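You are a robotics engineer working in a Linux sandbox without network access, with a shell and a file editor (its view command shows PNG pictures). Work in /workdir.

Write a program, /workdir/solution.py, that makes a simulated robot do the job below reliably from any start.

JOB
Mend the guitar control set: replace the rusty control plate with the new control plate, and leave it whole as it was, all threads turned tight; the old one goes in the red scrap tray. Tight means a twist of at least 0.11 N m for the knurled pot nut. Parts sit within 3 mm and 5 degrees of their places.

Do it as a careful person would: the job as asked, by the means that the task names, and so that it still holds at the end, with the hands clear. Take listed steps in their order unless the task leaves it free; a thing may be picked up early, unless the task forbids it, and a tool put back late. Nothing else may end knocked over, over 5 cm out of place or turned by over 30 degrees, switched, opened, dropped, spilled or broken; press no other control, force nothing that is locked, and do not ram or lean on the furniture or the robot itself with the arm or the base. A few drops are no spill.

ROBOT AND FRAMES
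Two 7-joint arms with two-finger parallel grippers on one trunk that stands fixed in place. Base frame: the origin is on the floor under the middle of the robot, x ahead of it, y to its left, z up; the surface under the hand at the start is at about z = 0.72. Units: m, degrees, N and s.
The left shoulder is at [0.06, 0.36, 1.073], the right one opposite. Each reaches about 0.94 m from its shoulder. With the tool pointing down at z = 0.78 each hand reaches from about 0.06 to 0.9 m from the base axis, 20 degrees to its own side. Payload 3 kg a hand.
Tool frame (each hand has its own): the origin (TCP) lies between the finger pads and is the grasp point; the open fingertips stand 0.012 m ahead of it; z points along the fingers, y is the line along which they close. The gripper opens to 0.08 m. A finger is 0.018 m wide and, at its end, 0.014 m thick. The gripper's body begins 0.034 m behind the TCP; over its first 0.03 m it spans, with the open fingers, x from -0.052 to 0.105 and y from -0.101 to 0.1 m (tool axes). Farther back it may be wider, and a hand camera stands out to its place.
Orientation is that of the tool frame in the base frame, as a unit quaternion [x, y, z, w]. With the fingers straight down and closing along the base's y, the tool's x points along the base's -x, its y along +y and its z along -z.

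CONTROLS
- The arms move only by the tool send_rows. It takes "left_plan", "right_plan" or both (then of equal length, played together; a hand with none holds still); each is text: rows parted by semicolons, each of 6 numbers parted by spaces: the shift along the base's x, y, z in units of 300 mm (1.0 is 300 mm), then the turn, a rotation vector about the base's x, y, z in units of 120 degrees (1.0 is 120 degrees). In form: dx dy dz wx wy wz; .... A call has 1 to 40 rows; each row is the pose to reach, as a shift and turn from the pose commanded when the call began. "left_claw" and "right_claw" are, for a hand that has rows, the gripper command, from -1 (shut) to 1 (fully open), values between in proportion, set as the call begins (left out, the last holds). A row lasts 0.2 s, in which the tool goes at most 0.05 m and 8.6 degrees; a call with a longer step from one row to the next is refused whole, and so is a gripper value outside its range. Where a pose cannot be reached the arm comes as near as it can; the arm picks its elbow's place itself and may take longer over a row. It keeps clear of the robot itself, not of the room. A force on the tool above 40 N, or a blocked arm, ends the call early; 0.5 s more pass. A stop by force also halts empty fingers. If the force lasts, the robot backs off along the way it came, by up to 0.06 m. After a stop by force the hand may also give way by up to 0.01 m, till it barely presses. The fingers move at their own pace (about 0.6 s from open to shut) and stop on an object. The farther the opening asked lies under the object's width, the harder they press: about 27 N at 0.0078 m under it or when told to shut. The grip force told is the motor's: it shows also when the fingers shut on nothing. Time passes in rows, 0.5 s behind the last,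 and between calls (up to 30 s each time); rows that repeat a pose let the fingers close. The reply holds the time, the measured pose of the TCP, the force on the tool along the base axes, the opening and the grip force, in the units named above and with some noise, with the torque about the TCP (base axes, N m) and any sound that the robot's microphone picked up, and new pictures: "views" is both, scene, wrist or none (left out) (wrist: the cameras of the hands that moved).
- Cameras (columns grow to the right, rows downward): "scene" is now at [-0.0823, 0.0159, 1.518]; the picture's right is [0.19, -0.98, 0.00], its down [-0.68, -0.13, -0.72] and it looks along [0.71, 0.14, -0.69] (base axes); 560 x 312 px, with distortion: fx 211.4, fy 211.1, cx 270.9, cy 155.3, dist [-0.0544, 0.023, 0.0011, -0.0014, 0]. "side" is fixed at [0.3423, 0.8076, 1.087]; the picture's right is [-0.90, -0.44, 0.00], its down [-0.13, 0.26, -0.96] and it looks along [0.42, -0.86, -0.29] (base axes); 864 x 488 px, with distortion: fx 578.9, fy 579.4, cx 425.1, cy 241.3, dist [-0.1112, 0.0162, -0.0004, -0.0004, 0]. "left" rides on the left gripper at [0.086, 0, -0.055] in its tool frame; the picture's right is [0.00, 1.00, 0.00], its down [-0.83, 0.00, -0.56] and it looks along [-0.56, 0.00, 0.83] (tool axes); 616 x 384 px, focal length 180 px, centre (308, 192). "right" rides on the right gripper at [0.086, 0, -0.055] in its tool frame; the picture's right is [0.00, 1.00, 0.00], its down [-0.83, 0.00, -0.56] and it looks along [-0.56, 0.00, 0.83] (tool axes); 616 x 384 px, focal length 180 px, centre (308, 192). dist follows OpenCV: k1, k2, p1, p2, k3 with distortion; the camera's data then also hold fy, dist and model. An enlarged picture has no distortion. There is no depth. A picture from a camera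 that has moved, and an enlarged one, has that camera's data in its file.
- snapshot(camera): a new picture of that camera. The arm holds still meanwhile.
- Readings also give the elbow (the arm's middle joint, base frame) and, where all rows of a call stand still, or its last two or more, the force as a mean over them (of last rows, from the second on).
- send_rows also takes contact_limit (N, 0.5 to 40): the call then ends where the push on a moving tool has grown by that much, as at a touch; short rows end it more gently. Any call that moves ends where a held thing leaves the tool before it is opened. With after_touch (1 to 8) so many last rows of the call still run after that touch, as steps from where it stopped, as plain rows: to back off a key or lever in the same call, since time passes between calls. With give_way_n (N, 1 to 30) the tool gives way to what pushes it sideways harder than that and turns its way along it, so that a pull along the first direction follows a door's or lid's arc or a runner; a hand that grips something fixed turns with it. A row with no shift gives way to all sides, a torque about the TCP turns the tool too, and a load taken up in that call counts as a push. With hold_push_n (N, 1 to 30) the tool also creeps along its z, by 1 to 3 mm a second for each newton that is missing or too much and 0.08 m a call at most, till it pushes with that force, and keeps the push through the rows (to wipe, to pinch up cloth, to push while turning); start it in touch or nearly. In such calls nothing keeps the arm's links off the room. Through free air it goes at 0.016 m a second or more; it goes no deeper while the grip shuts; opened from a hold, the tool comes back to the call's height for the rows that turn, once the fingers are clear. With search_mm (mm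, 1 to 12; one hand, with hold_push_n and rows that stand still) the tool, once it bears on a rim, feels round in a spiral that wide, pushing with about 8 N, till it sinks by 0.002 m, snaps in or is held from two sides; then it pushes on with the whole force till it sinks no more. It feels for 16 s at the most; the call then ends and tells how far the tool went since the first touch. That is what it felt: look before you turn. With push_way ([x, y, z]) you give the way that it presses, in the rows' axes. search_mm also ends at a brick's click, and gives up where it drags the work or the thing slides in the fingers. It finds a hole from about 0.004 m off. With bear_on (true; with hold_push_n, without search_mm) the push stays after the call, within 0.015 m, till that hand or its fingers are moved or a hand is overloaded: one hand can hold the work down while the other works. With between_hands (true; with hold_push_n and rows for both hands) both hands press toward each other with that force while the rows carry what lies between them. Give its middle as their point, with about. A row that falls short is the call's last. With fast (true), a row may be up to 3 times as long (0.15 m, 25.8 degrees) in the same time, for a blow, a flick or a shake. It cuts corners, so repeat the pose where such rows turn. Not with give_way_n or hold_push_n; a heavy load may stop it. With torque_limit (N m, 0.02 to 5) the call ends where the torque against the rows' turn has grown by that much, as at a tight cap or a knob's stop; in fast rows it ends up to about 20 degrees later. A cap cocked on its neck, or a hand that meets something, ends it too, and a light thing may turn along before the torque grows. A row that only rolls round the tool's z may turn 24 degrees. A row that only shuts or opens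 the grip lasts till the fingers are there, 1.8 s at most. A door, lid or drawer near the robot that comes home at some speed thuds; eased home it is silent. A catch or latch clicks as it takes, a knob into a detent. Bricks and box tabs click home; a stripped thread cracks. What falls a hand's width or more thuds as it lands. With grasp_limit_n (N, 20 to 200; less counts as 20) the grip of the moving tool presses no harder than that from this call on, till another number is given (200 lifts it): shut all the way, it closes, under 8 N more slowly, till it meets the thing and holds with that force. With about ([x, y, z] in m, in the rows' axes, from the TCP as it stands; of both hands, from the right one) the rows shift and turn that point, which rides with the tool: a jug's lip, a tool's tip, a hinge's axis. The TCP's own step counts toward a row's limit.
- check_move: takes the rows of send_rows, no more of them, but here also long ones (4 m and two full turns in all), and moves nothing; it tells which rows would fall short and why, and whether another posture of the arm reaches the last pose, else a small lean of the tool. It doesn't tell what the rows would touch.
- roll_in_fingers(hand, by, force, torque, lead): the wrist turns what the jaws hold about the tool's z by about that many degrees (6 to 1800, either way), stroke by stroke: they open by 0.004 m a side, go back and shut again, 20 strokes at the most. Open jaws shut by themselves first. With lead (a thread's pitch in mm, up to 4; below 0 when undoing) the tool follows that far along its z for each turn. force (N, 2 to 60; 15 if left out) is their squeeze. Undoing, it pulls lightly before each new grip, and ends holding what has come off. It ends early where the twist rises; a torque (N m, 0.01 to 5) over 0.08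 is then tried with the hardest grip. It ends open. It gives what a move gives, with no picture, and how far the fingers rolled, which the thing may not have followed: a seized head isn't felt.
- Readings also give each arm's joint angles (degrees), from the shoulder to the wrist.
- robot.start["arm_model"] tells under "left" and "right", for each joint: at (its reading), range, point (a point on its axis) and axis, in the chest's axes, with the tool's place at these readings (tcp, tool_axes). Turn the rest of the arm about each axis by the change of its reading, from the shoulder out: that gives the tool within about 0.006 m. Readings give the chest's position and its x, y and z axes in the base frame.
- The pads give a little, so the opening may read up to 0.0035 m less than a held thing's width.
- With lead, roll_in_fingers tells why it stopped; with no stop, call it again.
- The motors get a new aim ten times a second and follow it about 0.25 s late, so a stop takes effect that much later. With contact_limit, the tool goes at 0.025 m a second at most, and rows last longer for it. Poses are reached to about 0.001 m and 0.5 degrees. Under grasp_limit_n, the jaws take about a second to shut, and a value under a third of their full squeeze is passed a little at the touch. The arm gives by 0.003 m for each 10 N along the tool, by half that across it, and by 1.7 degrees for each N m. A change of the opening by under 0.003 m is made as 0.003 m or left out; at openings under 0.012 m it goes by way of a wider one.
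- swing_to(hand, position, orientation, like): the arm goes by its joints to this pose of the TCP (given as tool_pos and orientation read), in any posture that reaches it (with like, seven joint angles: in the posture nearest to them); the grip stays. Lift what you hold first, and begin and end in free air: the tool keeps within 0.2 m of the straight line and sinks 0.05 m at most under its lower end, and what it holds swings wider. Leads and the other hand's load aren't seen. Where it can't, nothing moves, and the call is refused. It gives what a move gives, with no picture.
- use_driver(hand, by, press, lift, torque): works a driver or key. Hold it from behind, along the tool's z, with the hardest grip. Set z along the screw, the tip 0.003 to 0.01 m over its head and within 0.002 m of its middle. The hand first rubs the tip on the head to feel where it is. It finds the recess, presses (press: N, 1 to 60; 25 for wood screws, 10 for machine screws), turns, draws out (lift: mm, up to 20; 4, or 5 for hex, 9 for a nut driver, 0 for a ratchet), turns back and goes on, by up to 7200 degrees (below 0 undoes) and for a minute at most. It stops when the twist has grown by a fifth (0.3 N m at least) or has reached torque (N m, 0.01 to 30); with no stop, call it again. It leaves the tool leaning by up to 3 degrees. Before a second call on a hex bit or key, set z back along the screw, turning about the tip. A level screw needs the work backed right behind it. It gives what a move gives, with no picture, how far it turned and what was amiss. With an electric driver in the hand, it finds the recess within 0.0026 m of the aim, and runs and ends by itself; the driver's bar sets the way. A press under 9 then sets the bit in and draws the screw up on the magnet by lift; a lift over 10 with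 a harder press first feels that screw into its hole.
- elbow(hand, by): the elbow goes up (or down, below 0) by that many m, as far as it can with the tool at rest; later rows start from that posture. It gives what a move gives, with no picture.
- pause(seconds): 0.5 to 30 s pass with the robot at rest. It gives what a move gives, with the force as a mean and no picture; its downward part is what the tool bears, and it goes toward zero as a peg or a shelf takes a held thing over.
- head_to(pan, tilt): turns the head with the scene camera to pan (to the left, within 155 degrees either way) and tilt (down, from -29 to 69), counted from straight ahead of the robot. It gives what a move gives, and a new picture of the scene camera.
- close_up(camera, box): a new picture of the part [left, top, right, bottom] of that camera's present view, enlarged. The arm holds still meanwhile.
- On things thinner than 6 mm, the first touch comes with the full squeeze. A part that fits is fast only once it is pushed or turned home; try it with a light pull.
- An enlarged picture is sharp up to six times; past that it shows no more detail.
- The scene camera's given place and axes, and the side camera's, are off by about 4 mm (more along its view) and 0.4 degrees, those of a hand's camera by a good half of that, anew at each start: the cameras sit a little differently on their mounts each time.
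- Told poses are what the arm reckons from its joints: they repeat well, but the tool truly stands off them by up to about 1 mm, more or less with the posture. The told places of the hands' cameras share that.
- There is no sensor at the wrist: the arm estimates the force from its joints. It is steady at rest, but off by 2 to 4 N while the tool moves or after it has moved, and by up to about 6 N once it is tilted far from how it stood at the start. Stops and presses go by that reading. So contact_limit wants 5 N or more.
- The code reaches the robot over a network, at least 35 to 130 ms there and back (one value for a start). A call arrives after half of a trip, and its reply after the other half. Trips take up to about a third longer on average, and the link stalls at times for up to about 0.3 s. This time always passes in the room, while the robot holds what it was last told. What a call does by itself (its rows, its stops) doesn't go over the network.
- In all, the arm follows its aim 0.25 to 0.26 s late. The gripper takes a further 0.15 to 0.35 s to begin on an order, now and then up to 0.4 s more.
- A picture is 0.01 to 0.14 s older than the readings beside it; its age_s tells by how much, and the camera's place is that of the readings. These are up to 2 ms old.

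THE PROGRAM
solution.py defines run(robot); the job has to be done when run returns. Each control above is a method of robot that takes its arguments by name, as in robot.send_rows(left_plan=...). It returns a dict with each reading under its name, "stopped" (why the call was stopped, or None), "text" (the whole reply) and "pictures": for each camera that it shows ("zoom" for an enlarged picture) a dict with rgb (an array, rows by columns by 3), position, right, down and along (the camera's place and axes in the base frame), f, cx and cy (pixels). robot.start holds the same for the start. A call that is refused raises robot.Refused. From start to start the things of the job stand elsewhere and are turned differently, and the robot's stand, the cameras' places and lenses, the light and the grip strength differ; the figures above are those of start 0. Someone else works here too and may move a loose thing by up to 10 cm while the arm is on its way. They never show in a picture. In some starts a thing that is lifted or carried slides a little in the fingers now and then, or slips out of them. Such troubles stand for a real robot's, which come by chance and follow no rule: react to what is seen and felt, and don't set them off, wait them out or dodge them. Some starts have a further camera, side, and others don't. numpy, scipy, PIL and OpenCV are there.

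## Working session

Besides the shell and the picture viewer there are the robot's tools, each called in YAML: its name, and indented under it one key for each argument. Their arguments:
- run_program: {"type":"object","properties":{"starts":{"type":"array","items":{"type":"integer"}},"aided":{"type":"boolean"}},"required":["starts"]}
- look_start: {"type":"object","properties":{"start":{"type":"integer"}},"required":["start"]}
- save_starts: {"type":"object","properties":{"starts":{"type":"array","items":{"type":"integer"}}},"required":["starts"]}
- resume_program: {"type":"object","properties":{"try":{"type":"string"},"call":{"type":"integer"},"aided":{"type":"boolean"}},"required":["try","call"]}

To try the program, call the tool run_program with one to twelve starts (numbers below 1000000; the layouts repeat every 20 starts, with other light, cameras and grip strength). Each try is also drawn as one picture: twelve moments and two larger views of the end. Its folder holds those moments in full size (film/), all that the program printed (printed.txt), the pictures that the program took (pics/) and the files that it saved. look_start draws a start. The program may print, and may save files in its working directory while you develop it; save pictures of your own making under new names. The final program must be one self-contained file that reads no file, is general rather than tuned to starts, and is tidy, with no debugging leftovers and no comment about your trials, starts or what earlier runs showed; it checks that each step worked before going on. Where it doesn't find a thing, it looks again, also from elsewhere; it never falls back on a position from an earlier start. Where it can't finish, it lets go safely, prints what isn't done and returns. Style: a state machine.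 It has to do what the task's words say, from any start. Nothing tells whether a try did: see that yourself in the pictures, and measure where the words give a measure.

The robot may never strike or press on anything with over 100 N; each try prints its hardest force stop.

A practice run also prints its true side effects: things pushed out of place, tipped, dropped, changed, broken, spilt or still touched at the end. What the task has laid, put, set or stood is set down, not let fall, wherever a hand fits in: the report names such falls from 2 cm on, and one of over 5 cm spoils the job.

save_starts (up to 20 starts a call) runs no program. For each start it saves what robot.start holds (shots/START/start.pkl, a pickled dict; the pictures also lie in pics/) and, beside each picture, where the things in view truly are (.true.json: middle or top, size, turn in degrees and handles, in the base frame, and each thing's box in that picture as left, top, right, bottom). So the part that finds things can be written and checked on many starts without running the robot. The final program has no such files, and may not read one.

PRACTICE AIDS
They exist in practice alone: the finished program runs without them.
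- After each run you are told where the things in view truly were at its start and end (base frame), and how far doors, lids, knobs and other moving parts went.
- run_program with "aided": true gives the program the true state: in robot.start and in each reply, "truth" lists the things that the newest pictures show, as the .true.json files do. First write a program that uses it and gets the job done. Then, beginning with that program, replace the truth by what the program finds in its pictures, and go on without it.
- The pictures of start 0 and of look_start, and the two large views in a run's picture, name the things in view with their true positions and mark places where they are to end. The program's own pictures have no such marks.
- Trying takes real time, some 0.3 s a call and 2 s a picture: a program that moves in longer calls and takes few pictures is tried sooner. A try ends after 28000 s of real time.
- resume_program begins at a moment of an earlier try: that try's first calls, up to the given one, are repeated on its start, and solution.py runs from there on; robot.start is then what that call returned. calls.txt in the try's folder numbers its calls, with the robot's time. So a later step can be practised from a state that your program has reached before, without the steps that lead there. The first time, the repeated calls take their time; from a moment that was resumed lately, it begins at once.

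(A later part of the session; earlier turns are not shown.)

```bash
cd /workdir/dev; ls; wc -l src/*; cat build.sh; cat src/a_head.py src/c_arm.py
```

```text
build.sh
data.py
e1.py
e2.py
e3.py
e4.py
e5.py
e6.py
fall.pkl
fall_data.py
g1.pkl
g1.py
g2.py
g3.py
g4.py
g5.py
g6.py
gs.py
hs.py
lib0.py
mkres.py
mont.py
p1.py
p2.py
picks.py
rd.py
show.sh
slips.py
src
src_c4
src_c6
src_c7
src_c8
src_c9
sub.py
sw.py
sw2.py
sw3.py
t1.py
t2.py
t3.py
t4.py
t5.py
t6.py
t7.py
tq.py
tw.py
v1.py
vis0.py
    190 src/a_head.py
    255 src/b_vision.py
    179 src/c_arm.py
    271 src/d_bench.py
    651 src/e_job.py
      0 src/old
     12 src/x1.py
      5 src/x10.py
      9 src/x2.py
     26 src/x3.py
     16 src/x4.py
     37 src/x5.py
     15 src/x6.py
     11 src/x7.py
      7 src/x8.py
      6 src/x9.py
      1 src/xl.py
      3 src/xr.py
     11 src/xt.py
     95 src/z_hooks.py
   1800 total
#!/bin/bash
cd /workdir/dev/src
B="a_head.py b_vision.py c_arm.py d_bench.py e_job.py"
if [ "$1" = final ]; then cat $B > /workdir/solution.py
else cat $B z_hooks.py "$@" > /workdir/solution.py; fi
python3 -m py_compile /workdir/solution.py && wc -l /workdir/solution.py; rm -rf /workdir/__pycache__
python3 -m pyflakes /workdir/solution.py 2>/dev/null | head
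"""Replace the rusty plate of a guitar control set.

A state machine pulls the two knobs, undoes the two nuts, lays the old plate in the scrap tray, fits the new plate,
tightens the nuts and pushes the knobs home. Things are found by fitting their outlines to the hand cameras' pictures.

Lengths are in metres and angles in degrees. A pose is (x, y, z, roll, pitch, yaw) in the base frame. A hand's heading
is the level direction in which its camera looks; the fingers close across it.
"""
from collections import Counter, namedtuple
from contextlib import suppress
from enum import Enum

import cv2
import numpy as np
from scipy.spatial.transform import Rotation, Slerp

MM = 0.001
UP = np.array([0.0, 0.0, 1.0])
TABLE_Z = 0.72
BOARD_Z = TABLE_Z + 9 * MM
CLEAR_Z = BOARD_Z + 0.097
CELL = 2 * MM
NEAREST_X, FREE_BEHIND, PLATE_LANE, PARKING_GAP = 0.28, 0.135, 0.11, 0.055

FINGERS_DOWN = Rotation.from_quat([0, 1, 0, 0])
CAMERA_PLACE = np.array([0.086, 0.0, -0.055])
CAMERA_AXES = np.array([[0, 1, 0], [-0.8268, 0, -0.5625], [-0.5625, 0, 0.8268]])
CAMERA_FOCAL, CAMERA_HALF = 180.0, np.array([308, 192])
FINGERTIP, PLAY = 12.5 * MM, 10 * MM
WRIST_BACK, WRIST_EASE, WRIST_REACH, MISS_EFFORT = 0.21, 0.45, 0.79, 300

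POTS = (58 * MM, 4 * MM)
PLATE_SEAT, NUT_SEAT, THREAD_TOP, KNOB_SEAT, SHAFT_TOP = 41 * MM, 43 * MM, 48 * MM, 51 * MM, 64 * MM
BASE_TOP, BUSH_WIDTH, TRAY_FLOOR = 10.55 * MM, 9.5 * MM, 4 * MM
LEAD, NUT_FREE = 0.8 * MM / 360, THREAD_TOP - NUT_SEAT + 2 * MM
STROKE, THREAD_STROKES = 270.0, 8
NUT_SQUEEZE, KNOB_PUSH = 32, 26


# ---------------------------------------------------------------- geometry

def wrap(angle, period=360.0):
    return (angle + period / 2) % period - period / 2


def direction(angle):
    return np.array([np.cos(np.radians(angle)), np.sin(np.radians(angle)), 0.0])


def bearing(vector):
    return float(np.degrees(np.arctan2(vector[1], vector[0])))


def apart(a, b):
    """Level distance between two points."""
    return float(np.hypot(a[0] - b[0], a[1] - b[1]))


def yawed(angle):
    return Rotation.from_euler("z", angle, degrees=True)


def turn_of(pose):
    return Rotation.from_euler("xyz", pose[3:], degrees=True)


def pose_of(position, turn):
    return np.r_[position, turn.as_euler("xyz", degrees=True)]


def tilt(pose):
    return float(np.degrees(np.arccos(np.clip(turn_of(pose).apply(UP)[2], -1, 1))))


def top_bearing(pose):
    """The level direction toward which a tilted thing's top points."""
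    return bearing(turn_of(pose).apply(UP))


def angle_between(a, b):
    return float(np.degrees((turn_of(a) * turn_of(b).inv()).magnitude()))


def level_pose(position, yaw=0.0):
    return np.r_[position[:3], 0.0, 0.0, yaw]


def hand_pose(position, heading, lean=0.0):
    """Fingers down; a lean tips the wrist toward the heading."""
    return pose_of(position, yawed(heading) * FINGERS_DOWN * Rotation.from_euler("y", lean, degrees=True))


def raised(pose, height):
    return pose + [0, 0, height, 0, 0, 0]


def compose(outer, inner):
    return pose_of(point_on(outer, *inner[:3]), turn_of(outer) * turn_of(inner))


def inverse(pose):
    back = turn_of(pose).inv()
    return pose_of(-back.apply(pose[:3]), back)


def point_on(pose, along=0.0, across=0.0, height=0.0):
    return pose[:3] + turn_of(pose).apply([along, across, height])


# ---------------------------------------------------------------- shapes
# A shape is a list of (kind, vertices), nearest the camera first. A "solid" shows its silhouette and hides what
# follows, a "cover" only hides, a "loop" is a closed edge, and a "face" is a loop that shows only from the side on
# which it runs anticlockwise. The builders take millimetres.

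def ring(radius, z, along=0.0, corners=32):
    angles = np.linspace(0, 2 * np.pi, corners, endpoint=False)
    return np.c_[along + radius * np.cos(angles), radius * np.sin(angles), np.full(corners, z)] * MM


def lathe(*profile):
    return np.vstack([ring(radius, z) for radius, z in profile])


def rectangle(length, width, z, along=0.0):
    return np.array([[along + x * length / 2, y * width / 2, z] for x, y in ((1, 1), (-1, 1), (-1, -1), (1, -1))]) * MM


def block(length, width, bottom, top, bevel=0.0):
    return np.vstack([rectangle(length, width, bottom), rectangle(length, width, top - bevel),
                      rectangle(length - 2 * bevel, width - 2 * bevel, top)])


def hull(points):
    return points[cv2.convexHull(points[:, :2].astype(np.float32), returnPoints=False)[:, 0]]


def shifted(shape, along=0.0, height=0.0):
    return [(kind, vertices + [along, 0, height]) for kind, vertices in shape]


def placed(shape, pose):
    turn = turn_of(pose).as_matrix()
    return [(kind, vertices @ turn.T + pose[:3]) for kind, vertices in shape]


def fingers(opening):
    """What the gripper hides, in the tool frame."""
    half = opening / MM / 2
    sections = ((-0.5, 15, 9.7, 12.5), (-0.5, 15, 9.7, -8), (3, 28, 12, -30), (0, 30, 12, -46))
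    covers = [np.array([[x * depth, side * (half + y), z] for inner, outer, depth, z in pair
                        for x in (-1, 1) for y in (inner, outer)]) * MM
              for side in (-1, 1) for pair in zip(sections, sections[1:])]
    return [("cover", vertices) for vertices in covers + [block(50, 200, -50, -38)]]


def gripper_points(opening):
    """Points all through the fingers, the gripper's body and the wrist, in the tool frame."""
    half = opening / MM / 2
    boxes = (np.mgrid[-9:9:4j, half:half + 14:3j, -8:10:3j], np.mgrid[-12:12:4j, half:half + 28:5j, -34:-20:2j],
             np.mgrid[-52:105:24j, 0:101:15j, -64:-34:4j], np.mgrid[-55:55:14j, 0:55:7j, -200:-64:14j])
    points = np.vstack([box.reshape(3, -1).T for box in boxes]) * MM
    return np.vstack([points, points * [1, -1, 1]])


PLATE_RIM = hull(np.vstack([ring(18.8, 2, 62.05, 48), ring(12.8, 2, -68.1, 48)]))
PLATE_CUTS = [ring(5.05, 2, 58), ring(5.05, 2, 4), rectangle(27.9, 5, 2, -48.2)]
PLATE = [("loop", cut) for cut in PLATE_CUTS] + [("solid", np.vstack([PLATE_RIM, PLATE_RIM - 2 * MM * UP]))]
KNOB = [("solid", lathe((9.7, 0), (9.7, 11.8), (9.0, 15.2), (7.1, 17.9), (4.9, 19.3), (2.6, 19.8)))]
NUT_FACES = [("face", ring(radius, z)[::way]) for radius in (5.2, 7.8) for z, way in ((6, 1), (0, -1))]
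NUT = NUT_FACES + [("solid", lathe((7.8, 0), (7.8, 6)))]
SHAFT = [("loop", ring(2.15, 64)), ("solid", lathe((3, 50), (3, 63.2), (2.15, 64)))]
BUSH = [("solid", lathe((4.75, 43), (4.75, 50)))]
STAND = [("cover", block(170, 32, 9, 41)), ("solid", block(189.3, 78.9, 0, 10.55, 0.4))]
TRAY = [("loop", rectangle(194, 94, 21)), ("solid", block(199.4, 99.4, 0, 20.6))]
TRAY_WALLS = [("cover", block(*size, 0, 21) + way * MM * np.array(place))
              for size, place in (((200, 3), (0, 48.5, 0)), ((3, 100), (98.5, 0, 0))) for way in (-1, 1)]
LEVER = [("cover", block(28, 6, 41, 62) - [48.2 * MM, 0, 0])]
BOARD = [("cover", block(210, 580, -9, 0) + [10 * MM, 0, 0])]
UNSURVEYED = [("cover", block(120, 640, 0, 300) + [260 * MM, 0, 0])]
RIBS = [("cover", block(8, 24, -9, 0) + [along * MM, 0, 0]) for along in (-55, 55)]

# What a search looks for: level outlines, and weights on log red, green and blue that tell the thing from the bench.
Look = namedtuple("Look", "outlines tint cell yaw_period")
HOLDER_LOOK = Look([rectangle(190, 80, 9), PLATE_RIM + PLATE_SEAT * UP], (-1, 0, 0.3), 2.5 * MM, 360)
TRAY_LOOK = Look([rectangle(198, 98, 20)], (1, -1, 0), 2.5 * MM, 180)
NEW_LOOK = Look([PLATE_RIM], (-1, 0, 1), 2 * MM, 360)
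RUSTY_LOOK = Look([PLATE_RIM], (1, -1.4, 0), 2 * MM, 360)
KNOB_LOOK = Look([ring(11, 10)], (-0.5, 0, 0), 1.5 * MM, 1)
NUT_LOOK = Look([ring(7.8, 5), ring(5.2, 6)], (0, 0, -1), 0.7 * MM, 1)



# ---------------------------------------------------------------- motion

class Setback(Exception):
    """A step went wrong; another attempt may mend it."""


class Miss(Setback):
    """The arm fell short of a pose."""


class Arm:
    """One arm with its gripper and camera. Moves are planned from the measured pose."""

    def __init__(self, robot, name):
        self.robot, self.name = robot, name
        self.side = 1 if name == "left" else -1
        self.shoulder = np.array([0.06, 0.36 * self.side, 1.073])
        self.home = hand_pose([0.42, 0.45 * self.side, 1.0], 0)
        self.mount, self.calibrated, self.snaps, self.misses = np.zeros(6), False, 0, []
        self.pose = self.opening = self.squeeze = self.load = None
        self.read(robot.start)

    def read(self, reply):
        self.pose = pose_of(reply[f"{self.name}_tool_pos"], Rotation.from_quat(reply[f"{self.name}_orientation"]))
        self.opening, self.squeeze = reply[f"{self.name}_width"], reply[f"{self.name}_grip_force"]
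        self.load = -reply[f"{self.name}_force"][2]
        self.snaps += "snap" in reply["text"]
        return reply

    @property
    def gripping(self):
        return self.squeeze > 5 and self.opening > 1.2 * MM

    def neutral(self, position):
        """The heading that puts the last joint in the middle of its range."""
        return bearing(position[:3] - self.shoulder) - 54 * self.side

    def heading(self, pose):
        return self.neutral(pose) + wrap(bearing(turn_of(pose).apply([-1, 0, 0])) - self.neutral(pose))

    def stretch(self, pose):
        return apart(point_on(pose, height=-WRIST_BACK), self.shoulder)

    def effort(self, pose):
        """How awkward a pose is for the arm: infinite out of its reach, and great near a pose that it has missed."""
        stretch, swing = self.stretch(pose), abs(self.heading(pose) - self.neutral(pose))
        if stretch > WRIST_REACH or swing > 155:
            return np.inf
        misses = sum(apart(pose, miss) < 0.06 and angle_between(pose, miss) < 40 for miss in self.misses)
        crossing = max(-self.side * pose[1] - 0.12, 0)
        return 10 * abs(stretch - WRIST_EASE) + swing / 50 + 300 * crossing + MISS_EFFORT * misses

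    def drawn_in(self, pose):
        """The pose, shifted toward the shoulder as far as is needed to reach it."""
        excess = max(self.stretch(pose) - WRIST_REACH + 0.01, 0)
        return pose + np.r_[excess * direction(bearing(self.shoulder - pose[:3])), 0, 0, 0]

    def play(self, rows, opening=None, **limits):
        """Runs rows of shifts and rotation vectors; tells whether the call was stopped."""
        scaled = np.asarray(rows, float) / ([0.3] * 3 + [120] * 3)
        order = {f"{self.name}_plan": "; ".join(" ".join(f"{value:.6f}" for value in row) for row in scaled)}
        if opening is not None:
            order[f"{self.name}_claw"] = float(np.clip(opening / 0.04 - 1, -1, 1))
        return bool(self.read(self.robot.send_rows(**order, **limits))["stopped"])

    def rest(self, opening=None, **limits):
        self.play([np.zeros(6)], opening, **limits)

    def move(self, goal, pace=0.04, **options):
        """Goes straight to a pose through free air, turning the way that the last joint allows."""
        first, last = self.heading(self.pose), self.heading(goal)
        ends = yawed(-first) * turn_of(self.pose), yawed(-last) * turn_of(goal)
        tilts = Slerp([0, 1], Rotation.from_quat([end.as_quat() for end in ends]))
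        angle = abs(last - first) + np.degrees((ends[1] * ends[0].inv()).magnitude())
        shift = goal[:3] - self.pose[:3]
        count = int(np.ceil(max(np.linalg.norm(shift) / pace, angle / 8, 1)))
        shares = np.arange(1, min(count, 21) + 1) / count
        turns = [yawed(first + share * (last - first)) * tilts(share) * turn_of(self.pose).inv() for share in shares]
        rows = [np.r_[share * shift, turn.as_rotvec(degrees=True)] for share, turn in zip(shares, turns)]
        intended = self.pose[:3] + rows[-1][:3]
        if self.play(rows + rows[-1:] * 2, **options):
            raise Setback(f"the {self.name} hand was stopped on its way")
        if np.linalg.norm(self.pose[:3] - intended) > 6 * MM:
            self.misses.append(goal)
            raise Miss(f"the {self.name} hand fell short of its aim")
        if count > len(rows):
            self.move(goal, pace, **options)

    def settle(self, goal, tolerance=0.5 * MM):
        for _ in range(2):
            if np.linalg.norm(goal[:3] - self.pose[:3]) > tolerance:
                self.move(goal)

    def travel(self, goal):
        """Goes to a pose by way of a height that clears the work."""
        if apart(goal, self.pose) > 8 * MM or angle_between(goal, self.pose) > 5:
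            self.rise_to(CLEAR_Z)
            self.move(raised(goal, max(CLEAR_Z - goal[2], 0)), 0.025 if self.gripping else 0.04)
        self.approach(goal)

    def approach(self, goal):
        """Goes straight to a pose near the work, ready to stop at a touch."""
        if np.linalg.norm(goal[:3] - self.pose[:3]) > 2 * MM:
            self.move(goal, 0.025, contact_limit=12)

    def rise_to(self, z):
        if self.pose[2] < z - 2 * MM:
            self.move(raised(self.pose, z - self.pose[2]), 0.02)

    def lift(self, height, pace=4 * MM, **limits):
        """Shifts up, or down if the height is negative; tells whether the call was stopped."""
        count = int(np.ceil(abs(height) / pace))
        return self.play(np.outer(np.arange(1, count + 1) / count, [0, 0, height, 0, 0, 0]), **limits)

    def hoist(self, height, pace=4 * MM):
        """Lifts what the fingers hold; tells whether it came free, and puts it back if it did not."""
        before = self.pose[2]
        self.lift(height, pace, contact_limit=20)
        if self.gripping and self.load > 7:
            self.lift(before - self.pose[2], contact_limit=20)
            return False
        return True

    def feel(self, depth, force=5):
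        """Creeps down; tells whether it touched something."""
        return self.lift(-depth, 1 * MM, contact_limit=force)

    def descend(self, goal):
        """Goes down to a pose below, where nothing should be met."""
        self.settle(raised(goal, self.pose[2] - goal[2]))
        self.move(goal, 5 * MM, contact_limit=9)

    def roll(self, angle, rise=0.0):
        """Turns about the upright fingers."""
        count = max(int(np.ceil(abs(angle) / 23)), 1)
        if self.play(np.outer(np.arange(1, count + 1) / count, [0, 0, rise, 0, 0, angle])):
            raise Setback(f"the {self.name} hand was stopped as it turned")

    def slips_round(self):
        """Turns clockwise in short steps; tells whether the fingers ride over the corners of what they hold."""
        openings = []
        for step in range(14):
            self.roll(-10)
            openings.append(self.opening)
            if step > 4 and np.ptp(openings) > 0.65 * MM and openings[-1] - openings[-2] > 0.2 * MM:
                return True
        return False

    def yields_to_pull(self):
        """Pulls lightly at what the fingers hold; tells whether it comes along."""
        before = self.pose[2]
        self.lift(2 * MM)
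        if self.pose[2] - before > 1.2 * MM:
            return True
        self.lift(-2 * MM)
        return False

    def look(self, target, zoom):
        """An enlarged picture round a point."""
        seen = CAMERA_AXES @ (compose(inverse(self.pose), level_pose(target))[:3] - CAMERA_PLACE)
        half = CAMERA_HALF / zoom
        middle = np.clip(CAMERA_HALF + CAMERA_FOCAL * seen[:2] / max(seen[2], 0.01), half, 2 * CAMERA_HALF - half)
        box = [int(round(value)) for value in np.r_[middle - half, middle + half]]
        picture = self.robot.close_up(camera=self.name, box=box)["pictures"]["zoom"]
        return View(picture, self.pose, self.opening, self.mount)

    def withdraw(self):
        self.rise_to(CLEAR_Z + 0.05)
        self.move(self.home, opening=0.08)

    def unwind(self):
        """Backs off up and to its own side, and swings home by its joints into a posture like its first."""
        shift = np.clip(self.home - self.pose, -0.15, 0.15) * [0, 1, 1, 0, 0, 0]
        self.play(np.outer(np.arange(1, 11) / 10, shift), contact_limit=12)
        self.read(self.robot.swing_to(hand=self.name, position=self.home[:3].tolist(),
                                      orientation=turn_of(self.home).as_quat().tolist(),
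                                      like=list(self.robot.start[f"{self.name}_joint angles"])))wc: src/old: Is a directory
```

```bash
cd /workdir/dev; cat src/e_job.py
```

```text
# ---------------------------------------------------------------- seeing and handling

class Worker:
    """The skills that the states share. One arm works at a time; the other waits aside."""

    def __init__(self, robot):
        self.robot, self.bench = robot, Bench()
        self.holder = self.bench.holder
        self.arms = [Arm(robot, "left"), Arm(robot, "right")]
        self.arm, self.clutter, self.attempt = None, None, 0

    def engage(self, arm):
        if self.arm not in (None, arm):
            self.arm.withdraw()
        self.arm = arm
        if not arm.calibrated:
            self.calibrate()
        return arm

    def engage_for(self, part):
        seat = self.bench.seat(part)
        return self.engage(min(self.arms, key=lambda arm: apart(arm.shoulder, seat) - 0.02 * (arm is self.arm)))

    def view(self, place, zoom):
        view, held = self.arm.look(place, zoom), self.bench.held
        if held:
            view.block_out(held.shape, compose(view.hand, held.in_hand))
        return view

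    def lookout(self, pose):
        """Where the hand looks from instead of that pose: a plate in it hides what is below, so beside it then."""
        if not isinstance(self.bench.held, Plate):
            return pose
        sides = [compose(raised(pose, max(CLEAR_Z - pose[2], 0)), level_pose([0, way, 0])) for way in (0.09, -0.09)]
        return min(sides, key=lambda side: 2 * self.holder.depth(side) + apart(side, self.arm.pose))

    def view_from(self, place, heading, height, zoom, back=0.0):
        arm = self.arm
        heading = arm.neutral(place) + np.clip(wrap(heading - arm.neutral(place)), -145, 145)
        arm.travel(arm.drawn_in(self.lookout(hand_pose(place[:3] + height * UP - back * direction(heading), heading))))
        return self.view(place, zoom)

    def accept(self, thing, pose, share, needed=None):
        """Takes over a fitted pose if enough of the thing's edges confirm it; tells whether they do."""
        confirmed = share > (needed or thing.least_share) * (1 if self.arm.calibrated else 0.6)
        if confirmed:
            thing.pose, thing.lost = pose, False
        return confirmed

    def measure(self, thing, target=None, poses=None):
        """Measures a thing, near its last pose or these poses, from where the hand is; tells whether it is seen."""
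        view = self.view(thing.pose if target is None else target, thing.zoom)
        offsets = [np.r_[2.5 * MM * direction(self.arm.heading(view.hand) + way), 0, 0, 0] for way in range(0, 360, 90)]
        guesses = [pose + offset for pose in poses or [thing.pose] for offset in [0] + offsets]
        return self.accept(thing, *best_fit([view], thing.shape, guesses, thing.spread))

    def sight(self, thing, target=None, poses=None):
        if not self.measure(thing, target, poses):
            thing.lost = True
            raise Setback(f"the {thing.name} is not where it was")

    def confirm(self, thing, guesses):
        """Checks from two sides whether a thing has one of these poses."""
        views = [self.view_from(guesses[0], self.holder.facing + turn * self.arm.side, 0.12, thing.zoom)
                 for turn in (0, -90)]
        needed = thing.sure_share - 0.02 * self.attempt
        return self.accept(thing, *best_fit(views, thing.shape, guesses, thing.search_spread), needed)

    def calibrate(self):
        """Finds the camera's mount from views all round the holder."""
        arm, holder = self.arm, self.holder
        arm.travel(arm.drawn_in(hand_pose(point_on(holder.pose, height=0.13), holder.facing)))
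        self.sight(holder)
        middle = point_on(holder.pose, height=0.035)
        views = [self.view_from(middle, arm.neutral(middle) + turn * arm.side, height, 2)
                 for turn, height in ((140, 0.065), (70, 0.10), (0, 0.075), (-70, 0.10), (-140, 0.065))]

        def adjusted(pose):
            mount = arm.mount.copy()
            for reaches in ((14, 12, 10, 8, 6), (8, 6, 4, 3), (6, 4, 3, 2, 2)):
                pose, share = fit(views, holder.shape, pose, holder.spread, reaches, mount)
            return share, pose, mount

        share, pose, mount = max(map(adjusted, holder.postures(holder.pose)), key=lambda result: result[0])
        if share < holder.least_share:
            holder.lost = True
            raise Setback(f"the {arm.name} camera's views of the holder disagree")
        arm.mount, arm.calibrated, holder.pose = mount, True, pose
        if self.bench.board is None:
            self.bench.board = level_pose(pose, holder.facing)

    def views_round(self, centre, radius):
        """Wide views of a part of the bench, from one side after another."""
        for turn, back in ((0, 0.04), (-70, 0.02), (60, 0.02)):
            yield self.view_from(centre, self.holder.facing + turn * self.arm.side, 0.10 + radius / 2, 1.3, back)

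    def trace(self, plate):
        """Looks for a plate that has fallen, and at the tray that it may have nudged; tells whether it is found."""
        views, tray = list(self.views_round(np.r_[plate.pose[:2], BOARD_Z], 0.15)), self.bench.tray
        if apart(tray.pose, plate.pose) < 0.15:
            self.accept(tray, *fit(views, tray.shape, tray.pose, tray.spread), tray.sure_share)
        ground = Relief(self.bench, plate, plate.pose).heights
        guesses = fallen_plate_poses(views, plate.pose, (20 + 8 * self.attempt) * MM, ground)
        needed = 0.75 - 0.03 * self.attempt
        return self.accept(plate, *best_fit(views, plate.shape, guesses, plate.search_spread), needed)

    def search(self, thing, around, radius, known):
        """Looks for a thing that stands level, leaving out the known things; tells whether it is found."""
        centre = np.r_[around[:2], BOARD_Z]
        for view in self.views_round(centre, radius):
            for other in known:
                view.block_out(other.shape, self.bench.where(other))
            for pose, merit in candidates([view], thing.look, centre, radius, self.holder.workspace):
                guesses = [guess for z in thing.levels for guess in thing.postures(view.same_sight(pose, z))]
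                if merit > max(0.5 - 0.12 * self.attempt, 0.22) and self.confirm(thing, guesses):
                    return True
        return False

    def hover(self, thing, aim, height):
        """Comes over the pose of the hand that aim() gives, measures the thing, and returns the corrected aim."""
        arm = self.arm
        if np.isinf(arm.effort(aim())):
            raise Setback(f"the {thing.name} is out of the {arm.name} hand's reach")
        arm.travel(arm.drawn_in(self.lookout(raised(aim(), height))))
        self.sight(thing, raised(aim(), -0.03) if thing is self.holder else None)
        arm.approach(raised(aim(), height))
        if self.bench.held:
            self.check_grip(self.bench.held)
        return aim()

    def over_pot(self, part, height, above=0.035):
        """Comes over the pose that has the hand at that height above the part's seat."""
        return self.hover(self.holder, lambda: hand_pose(self.bench.seat(part)[:3] + height * UP, self.holder.facing),
                          above)

    def scan_bench(self):
        """Maps how far from bare the bench is on the robot's side of the holder."""
        centre = np.r_[self.holder.pose[:2], BOARD_Z] - 0.12 * direction(self.holder.facing)
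        grid = level_grid(centre, 0.2, CELL)
        logs, _, shown = level_maps([self.view_from(centre, self.holder.facing, 0.16, 1.15, 0.01)], grid, BOARD_Z)
        slopes = np.sqrt(sum((slope ** 2).sum(2) for slope in np.gradient(logs, axis=(0, 1))))
        self.clutter = grid, cv2.blur(slopes + 1 - shown, (2, 2))

    def hand_for(self, place, heading):
        """The pose of the hand that holds its part at a place, as upright as the hand can lean."""
        part = self.bench.held
        hand = hand_pose(np.zeros(3), heading, part.righting_lean)
        return hand + np.r_[place[:3] - compose(hand, part.in_hand)[:3], 0, 0, 0]

    def free_spot(self, part):
        """The pose of the hand that has the held part on a bare patch near its seat, off the plates' way.

        A part that won't yet stand upright needs room for the hand to lean both ways.
        """
        if self.clutter is None:
            self.scan_bench()
        (grid, clutter), self.clutter = self.clutter, None
        facing, relief = self.holder.facing, Relief(self.bench, part, raised(self.holder.pose, TABLE_Z - BOARD_Z))
        footprint = (stencils(rectangle(26, 60, 0), facing, CELL)[1] > 0).astype(np.uint8)
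        cost = cv2.dilate(clutter + (relief.heights(grid, padded=True) > BOARD_Z + MM), footprint)
        cost += np.linalg.norm(grid - self.bench.seat(part)[:2], axis=2) + 0.2 * (self.holder.depth(grid) > -PLATE_LANE)
        for other in self.bench.others(part):
            cost += 0.1 * (np.linalg.norm(grid - self.bench.where(other)[:2], axis=2) < PARKING_GAP)
        cost[self.holder.depth(grid) > 0] = np.inf
        hands, gripper = [self.hand_for(np.zeros(3), facing)], gripper_points(part.width + PLAY)
        if abs(part.lean - part.righting_lean) > 60:
            hands += [hand_pose(FINGERTIP * UP, facing, lean) for lean in part.lean_range]
        for spot in grid.reshape(-1, 2)[np.argsort(cost, axis=None)[:np.sum(cost < 0.8)]]:
            goals = hands + np.r_[spot, relief.heights(spot), 0, 0, 0]
            if all(self.arm.effort(goal) < MISS_EFFORT and not relief.clashes(gripper, goal) for goal in goals):
                return goals[0]
        raise Setback(f"there is no bare place for the {part.name}")

    def laying(self, plate, pose):
        """The easier of the two poses of the hand that have the held plate lie there."""
        return min((compose(goal, inverse(plate.in_hand)) for goal in plate.postures(pose)), key=self.arm.effort)

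    def plan_grip(self, part, heading):
        """The arm and its hand's pose in the part's frame that suit both ends of the part's way, and their clashes."""
        pose = self.bench.where(part)
        goals = self.bench.goals(part) if tilt(pose) < 45 else []
        relief, gripper, plans = Relief(self.bench, part, pose), gripper_points(part.width + PLAY), []
        for drawback, hand in part.grips(pose, heading):
            grip, clashes = compose(inverse(pose), hand), relief.clashes(gripper, hand)
            drawback += 200 * sum(apart(hand, tried) < 3 * MM and angle_between(hand, tried) < 12
                                  for tried in part.foiled)
            for arm in self.arms:
                delivery = min([arm.effort(compose(goal, grip)) for goal in goals] + [35])
                cost = drawback + arm.effort(hand) + delivery + 0.5 * (arm is not self.arm)
                plans.append((cost + 200 * np.sqrt(clashes), arm, grip, clashes))
        cost, *plan = min(plans, key=lambda plan: plan[0])
        if np.isinf(cost):
            raise Setback(f"the {part.name} is out of reach")
        return plan

    def free_shift(self, plate):
        """The shortest slide that takes a plate downhill to where it lies flat and the fingers fit round it."""
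        downhill = direction(top_bearing(plate.pose))
        if tilt(plate.pose) > 30:
            return 20 * MM * downhill
        relief, gripper = Relief(self.bench, plate, plate.pose), gripper_points(plate.width + PLAY + 6 * MM)
        face = np.mgrid[-80:80:33j, -16:16:9j, 4:5].reshape(3, -1).T * MM
        flat = level_pose(np.r_[plate.pose[:2], relief.floor - 2.5 * MM], plate.pose[5])
        grips = [hand for drawback, hand in plate.grips(flat, 0) if drawback == 0]

        def hindrance(hand):
            return relief.clashes(gripper, hand) + 100 * all(np.isinf(arm.effort(hand)) for arm in self.arms)

        def cost(shift):
            step = np.r_[shift, 0, 0, 0]
            on_the_way = sum(relief.clashes(face, plate.pose + share * step) for share in np.linspace(0.1, 1, 8))
            at_the_end = relief.clashes(face, flat + step) + min(hindrance(hand + step) for hand in grips)
            uphill = plate.rolled and shift @ downhill < 12 * MM
            return np.linalg.norm(shift) + 0.1 * (np.sqrt(on_the_way) + np.sqrt(at_the_end) + uphill)

        return min((length * MM * direction(plate.pose[5] + turn) for length in (15, 25, 35, 50, 70, 95, 125)
                    for turn in range(0, 360, 10)), key=cost)

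    def plan_drag(self, plate, shift):
        """The arm, and its hand's pose in the plate's frame, that slide the plate by that shift."""
        relief, gripper = Relief(self.bench, plate, plate.pose), gripper_points(0)
        end = np.r_[shift[:2], relief.floor - plate.pose[2], 0, 0, 0]
        plans = []
        for drawback, hand in plate.touches():
            clashes = sum(relief.clashes(gripper, hand + share * end) for share in (0, 0.5, 1))
            plans += [(drawback + arm.effort(hand) + arm.effort(hand + end) + 200 * np.sqrt(clashes), arm, hand)
                      for arm in self.arms]
        cost, arm, hand = min(plans, key=lambda plan: plan[0])
        if np.isinf(cost):
            raise Setback(f"the {plate.name} is out of reach")
        return arm, compose(inverse(plate.pose), hand)

    def check_grip(self, part):
        if not part.fills(self.arm.opening):
            raise Setback(f"the {part.name} is not in the fingers")

    def clasp(self, part, squeeze=200):
        """Shuts the fingers on a part. If they go on to the bare pot, the part has left its seat."""
        self.arm.rest(0, grasp_limit_n=squeeze)
        if part.fitted and self.arm.gripping and self.arm.opening < BUSH_WIDTH + MM:
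            part.status, part.pose, part.lost = Status.LOOSE, self.bench.seat(part), True
        self.check_grip(part)

    def take(self, part, pose):
        """Notes that the part, which is at that pose, now goes with the hand."""
        part.status, part.in_hand = Status.HELD, compose(inverse(self.arm.pose), pose)

    def lift_off(self, part, pose, height, pace=4 * MM):
        """Lifts the clasped part from that pose."""
        status = part.status
        self.take(part, pose)
        if not self.arm.hoist(height, pace) and part.fills(self.arm.opening):
            self.release(part, status)
            raise Setback(f"the {part.name} is held back")
        self.check_grip(part)

    def release(self, part, status):
        part.status, part.pose, part.askew = status, compose(self.arm.pose, part.in_hand), False
        self.arm.rest(self.arm.opening + PLAY)

    def set_down(self, part, goal, levels):
        """Lowers the held part till it, or a fingertip, touches one of these levels; lets go and looks at it."""
        arm = self.arm
        arm.travel(raised(goal, 0.04))
        arm.settle(raised(goal, arm.pose[2] - goal[2]))
        if not (arm.lift(-26 * MM, 5 * MM, contact_limit=9) or arm.feel(32 * MM)) or not arm.gripping:
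            raise Setback(f"the {part.name} met nothing to rest on")
        self.release(part, Status.LOOSE)
< truncated lines 271-329 >
... its name. It works on the subject, and next_state() then chooses what follows."""
    MOST_ATTEMPTS, MOST_VISITS = 6, 24
    OFF_THE_HOLDER = (State.FIND, State.PICK_UP, State.PARK, State.DRAG_PLATE, State.SCRAP_PLATE, State.CHECK_TRAY)

    def __init__(self, robot):
        super().__init__(robot)
        self.subject, self.trouble = None, None
        self.visits, self.setbacks, self.snaps_before = Counter(), Counter(), 0

    def work(self):
        state = State.SURVEY
        while state is not State.END:
            self.attempt = self.setbacks[state, self.subject]
            self.visits[state, self.subject] += 1
            if self.visits[state, self.subject] > self.MOST_VISITS:
                state, self.trouble = State.GIVE_UP, "the work goes round in circles"
            try:
                state = getattr(self, state.name.lower())(self.subject) or self.next_state()
            except (Setback, self.robot.Refused) as trouble:
                state = self.note_setback(state, trouble)

    def note_setback(self, state, trouble):
        """Counts the setback. After every second one at the holder, the grip and the holder's place are doubted."""
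        self.trouble = trouble
        self.setbacks[state, self.subject] += 1
        count = self.setbacks[state, self.subject]
        at_holder = isinstance(self.subject, Part) and state not in self.OFF_THE_HOLDER
        if at_holder and count % 2 == 0:
            self.subject.askew = self.holder.lost = True
        return State.RECOVER if count < self.MOST_ATTEMPTS else State.GIVE_UP

    def next_state(self):
        bench = self.bench
        if not any(arm.calibrated for arm in self.arms):
            return State.SURVEY
        self.subject = next((thing for thing in bench.things if thing.lost), None)
        if self.subject:
            return State.FIND
        stripping = bench.old.status is not Status.SCRAPPED
        in_the_way = [part for part in bench.parts if bench.lies_on_holder(part)]
        to_strip = [part for part in bench.knobs + bench.nuts if part.fitted and stripping]
        self.subject = part = bench.held or next(iter(in_the_way + to_strip + bench.undone()), None)
        if part is None:
            return State.INSPECT
        if part.status is Status.LOOSE:
            return State.CHECK_TRAY if part is bench.old and bench.in_tray(part) else State.PICK_UP
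        if part.fitted:
            return part.take_off if stripping or part.askew else part.fasten
        if part is bench.old:
            return State.SCRAP_PLATE
        if part.askew or abs(part.lean) > part.lean_limit or part is not bench.undone()[0]:
            return State.PARK
        return part.put_on

    def survey(self, _):
        """Finds the holder, first from where the hands are and then from other places."""
        centre, self.arm = np.array([0.62, 0.0, BOARD_Z]), None
        for arm in self.arms if self.attempt else ():
            ahead, turn = ((0.5, 0), (0.42, 25), (0.58, -25))[self.attempt % 3]
            arm.travel(hand_pose([ahead, 0.22 * arm.side, 1.02], -turn * arm.side))
        views = [arm.look(centre, 1) for arm in self.arms]
        self.holder.pose, merit = candidates(views, HOLDER_LOOK, centre, 0.36)[0]
        if merit < 0.5:
            raise Setback("the holder is not to be seen")
        for arm in self.arms:
            arm.withdraw()
        self.engage_for(self.bench.knobs[0])
        self.bench.tray.lost = self.bench.new.lost = True

    def find(self, thing):
        """Looks for a thing where it would fall, then on the bare bench, then on top of the other things."""
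        around, radius = (self.holder.pose, 0.3) if thing.pose is None else (thing.pose, (0.15, 0.3)[self.attempt % 2])
        if isinstance(thing, Plate):
            if thing.pose is not None and self.trace(thing):
                return
        elif thing is self.holder:
            if self.confirm(thing, [compose(around, level_pose([along * MM, 0, 0])) for along in (0, -8, 8)]):
                return
        elif isinstance(thing, Part) and apart(around, self.bench.seat(thing)) < 0.03:
            if self.confirm(thing, [raised(self.bench.seat(thing), height) for height in thing.perches]):
                thing.status = Status.SEATED if apart(thing.pose, self.bench.seat(thing)) < 2 * MM else Status.LOOSE
                return
        others = self.bench.others(thing)
        alike = [other for other in others if isinstance(other, (type(thing), Knob, Nut))]
        if not (self.search(thing, around, radius, others) or self.search(thing, around, radius, alike)):
            raise Setback(f"the {thing.name} is not to be seen")
        if thing is self.bench.new and self.bench.rack is None:
            self.bench.rack = thing.pose

    def pull_knob(self, knob):
        self.engage_for(knob)
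        self.scan_bench()
        self.grip_knob(knob)
        self.lift_off(knob, self.bench.seat(knob), SHAFT_TOP - KNOB_SEAT + 7 * MM, 2 * MM)

    def undo_nut(self, nut):
        arm = self.engage_for(nut)
        self.scan_bench()
        place = self.straddle(nut)
        for count in range(2 * THREAD_STROKES):
            self.stroke(nut, place, STROKE)
            if count >= THREAD_STROKES - 2 and arm.yields_to_pull():
                break
            arm.rest(nut.width + PLAY)
        else:
            raise Setback(f"the {nut.name} does not come off")
        self.lift_off(nut, raised(self.bench.seat(nut), NUT_FREE), SHAFT_TOP - THREAD_TOP + 5 * MM)

    def pick_up(self, part):
        """Takes up a part, unless it is a plate that first has to be slid to a better place."""
        arm, grip, clashes = self.plan_grip(part, self.holder.facing + (0, 0, 60, 180, -60, 120)[self.attempt])
        loose_plate = isinstance(part, Plate) and not part.fitted
        if loose_plate and (clashes >= 1 or part.rolled or part.foiled):
            return State.DRAG_PLATE
        self.engage(arm).rest(part.width + PLAY)
        hand = self.hover(self.holder if part.fitted else part, lambda: compose(self.bench.where(part), grip), 0.05)
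        part.foiled.append(hand)
        arm.descend(raised(hand, 7 * MM))
        arm.feel(15 * MM)
        if arm.pose[2] < hand[2] or not loose_plate:
            arm.lift(max(hand[2] - arm.pose[2], 0.8 * MM))
            arm.settle(raised(hand, arm.pose[2] - hand[2]))
        if not part.fitted:
            self.measure(part)
        self.clasp(part)
        part.foiled, part.askew = [], apart(grip, part.handle) > 3 * MM
        self.lift_off(part, self.bench.where(part), 0.035)
        return None

    def drag_plate(self, plate):
        """Presses the shut fingers on a plate that lies aslant or hemmed in, and slides it toward a better place."""
        shift = self.free_shift(plate)
        shift *= min(1, 0.07 / np.linalg.norm(shift))
        arm, touch = self.plan_drag(plate, shift)
        self.engage(arm).rest(0)
        self.hover(plate, lambda: compose(plate.pose, touch), 0.05)
        if not (arm.lift(-35 * MM, 5 * MM, contact_limit=9) or arm.feel(30 * MM)):
            raise Setback(f"the fingers did not meet the {plate.name}")
        plate.pose, plate.lost, plate.foiled = plate.pose + np.r_[0.7 * shift, 0, 0, 0], True, []
        count = int(np.ceil(np.linalg.norm(shift) / (2 * MM)))
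        arm.play(np.outer(np.arange(1, count + 1) / count, np.r_[shift, 0, 0, 0]), hold_push_n=9, push_way=[0, 0, -1])
        arm.rise_to(CLEAR_Z)

    def park(self, part):
        rack = self.bench.rack
        if isinstance(part, Plate):
            self.set_down(part, self.laying(part, rack), [rack[2]])
        else:
            self.set_down(part, self.free_spot(part), (BOARD_Z, TABLE_Z))

    def scrap_plate(self, plate):
        tray = self.bench.tray

        def aim():
            return self.laying(plate, raised(tray.pose, TRAY_FLOOR))

        self.hover(tray, aim, 0.04)
        if not self.attempt:
            self.gauge(plate)
        self.set_down(plate, aim(), [tray.pose[2] + TRAY_FLOOR])

    def check_tray(self, plate):
        self.arm.rise_to(CLEAR_Z)
        self.sight(self.bench.tray)
        if self.bench.in_tray(plate):
            plate.status = Status.SCRAPPED

    def fit_plate(self, plate):
        arm = self.arm

        def aim():
            return compose(self.bench.seat(plate), inverse(plate.in_hand))

        self.gauge(plate)
        self.hover(self.holder, aim, 0.05)
        self.gauge(plate)
        arm.descend(raised(aim(), 0.03))
        self.gauge(plate)
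        arm.descend(raised(aim(), 0.026))
        if arm.feel(14 * MM):
            raise Setback(f"the {plate.name} does not pass the shafts")
        arm.settle(raised(aim(), 0.012))
        arm.feel(20 * MM)
        if self.gap_under(plate, self.gauge(plate)) > 5 * MM:
            arm.rest(hold_push_n=8, search_mm=2)
            arm.feel(12 * MM, 8)
        self.release(plate, Status.LOOSE)
        arm.rise_to(arm.pose[2] + 0.05)
        guesses = [raised(self.bench.seat(plate), height) for height in plate.perches]
        plate.lost = not self.accept(plate, *best_fit([self.view(plate.pose, plate.zoom)], plate.shape, guesses,
                                                      plate.search_spread))
        if plate.lost or self.gap_under(plate, plate.pose) > 2.5 * MM:
            raise Setback(f"the {plate.name} has not gone down over the pots")
        plate.status = Status.FAST

    def start_nut(self, nut):
        """Gives the nut its first turn. One that then lies on the plate has fallen past the thread."""
        arm = self.arm
        top = self.over_pot(nut, THREAD_TOP - NUT_SEAT + nut.handle[2])
        self.gauge(nut)
        top = hand_pose(top[:3] + (nut.in_hand[2] - nut.handle[2]) * UP, arm.neutral(top) + STROKE / 2)
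        arm.move(raised(top, 0.026))
        arm.descend(raised(top, 8 * MM))
        if not arm.feel(18 * MM, 6):
            raise Setback(f"the {nut.name} did not meet its thread")
        arm.lift(-1 * MM)
        arm.roll(-STROKE, -STROKE * LEAD)
        self.check_grip(nut)
        self.release(nut, Status.SEATED)
        if self.nut_gap(nut) < 2 * MM:
            self.straddle(nut)
            self.clasp(nut)
            self.take(nut, nut.posture(self.bench.seat(nut), 180))
            raise Setback(f"the {nut.name} is upside down")

    def tighten_nut(self, nut):
        """Runs the nut down and turns on till the fingers slip on its knurl, which takes more than the twist asked."""
        arm = self.engage_for(nut)
        place = self.straddle(nut)
        for count in range(2 * THREAD_STROKES):
            run_down = count >= THREAD_STROKES
            self.stroke(nut, place, -STROKE / 3 if run_down else -STROKE)
            if count == 1 and arm.yields_to_pull():
                self.take(nut, raised(self.bench.seat(nut), NUT_FREE))
                raise Setback(f"the {nut.name} has not caught its thread")
            tight = run_down and arm.slips_round()
            arm.rest(nut.width + PLAY)
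            if tight:
                break
        else:
            raise Setback(f"the {nut.name} does not get tight")
        if self.nut_gap(nut) > 1.8 * MM:
            raise Setback(f"the {nut.name} is jammed above the plate")
        nut.status = Status.FAST

    def fit_knob(self, knob):
        arm = self.arm
        self.snaps_before = arm.snaps

        def aim():
            return self.hand_for(self.bench.seat(knob), self.holder.facing)

        self.hover(self.holder, aim, 0.035)
        self.gauge(knob)
        arm.descend(raised(aim(), SHAFT_TOP - KNOB_SEAT + 7 * MM))
        arm.feel(28 * MM, 10)
        if self.gap_under(knob, self.gauge(knob)) > 7 * MM:
            arm.rest(hold_push_n=8, search_mm=1 + self.attempt // 2)
        if abs(arm.pose[2] - aim()[2]) > 7 * MM or apart(arm.pose, aim()) > 5 * MM:
            raise Setback(f"the {knob.name} does not go onto its shaft")
        self.check_grip(knob)
        self.release(knob, Status.SEATED)

    def press_knob(self, knob):
        """Pushes on the knob's top. If it is not heard to snap home, a light pull tells whether it is fast."""
        arm = self.arm
        arm.rise_to(self.bench.seat(knob)[2] + knob.height + FINGERTIP + 0.012)
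        arm.rest(0)
        top = self.over_pot(knob, knob.height + FINGERTIP, 0.015)
        arm.descend(raised(top, 6 * MM))
        arm.feel(24 * MM, KNOB_PUSH)
        arm.lift(0.025, 0.01)
        if arm.snaps == self.snaps_before:
            self.grip_knob(knob)
            if arm.yields_to_pull():
                self.take(knob, raised(self.bench.seat(knob), 3 * MM))
                raise Setback(f"the {knob.name} is not fast")
            arm.rest(knob.width + PLAY)
        knob.status = Status.FAST

    def inspect(self, _):
        arm = self.arm
        arm.travel(arm.drawn_in(hand_pose(point_on(self.holder.pose, height=0.11), self.holder.facing)))
        self.sight(self.holder)
        arm.withdraw()
        print("The new plate is on, the nuts are tight, the knobs are fast and the rusty plate is in the tray.")
        return State.END

    def recover(self, _):
        """Notes a part that has left the fingers, lets go of what is not to be carried, and rises clear.

        Low down, fingers that have lost a part may have shut on something that stands there.
        """
        arm, part = self.arm, self.bench.held
        self.clutter = None
        if arm is None:
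            return
        arm.rest()
        low = arm.pose[2] < CLEAR_Z - 10 * MM
        if part and not (arm.gripping and (not low or part.fills(arm.opening) and arm.hoist(CLEAR_Z - arm.pose[2]))):
            self.release(part, Status.LOOSE)
            part.lost = True
        elif not part and arm.gripping:
            arm.rest(arm.opening + PLAY)
        if arm.pose[2] < CLEAR_Z - 2 * MM:
            arm.lift(CLEAR_Z - arm.pose[2], 5 * MM)
        if isinstance(self.trouble, Miss):
            arm.unwind()

    def give_up(self, _):
        """Sets down what is held, takes the hands away and tells what is left to do."""
        failures = (Setback, self.robot.Refused)
        with suppress(*failures):
            self.recover(None)
            if self.bench.held is self.bench.old:
                self.scrap_plate(self.bench.old)
            elif self.bench.held:
                self.park(self.bench.held)
        with suppress(*failures):
            if self.bench.held:
                self.arm.lift(TABLE_Z - self.arm.pose[2], 8 * MM, contact_limit=5)
                self.release(self.bench.held, Status.LOOSE)
        for arm in self.arms:
            with suppress(*failures):
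                arm.withdraw()
        left = self.bench.undone() + [part for part in self.bench.parts if part.fitted and self.bench.old.fitted]
        names = ", ".join(dict.fromkeys(part.name for part in left)) or "the last check"
        print(f"Stopped: {self.trouble}. Not done: {names}.")
        return State.END


def run(robot):
    Mender(robot).work()
```

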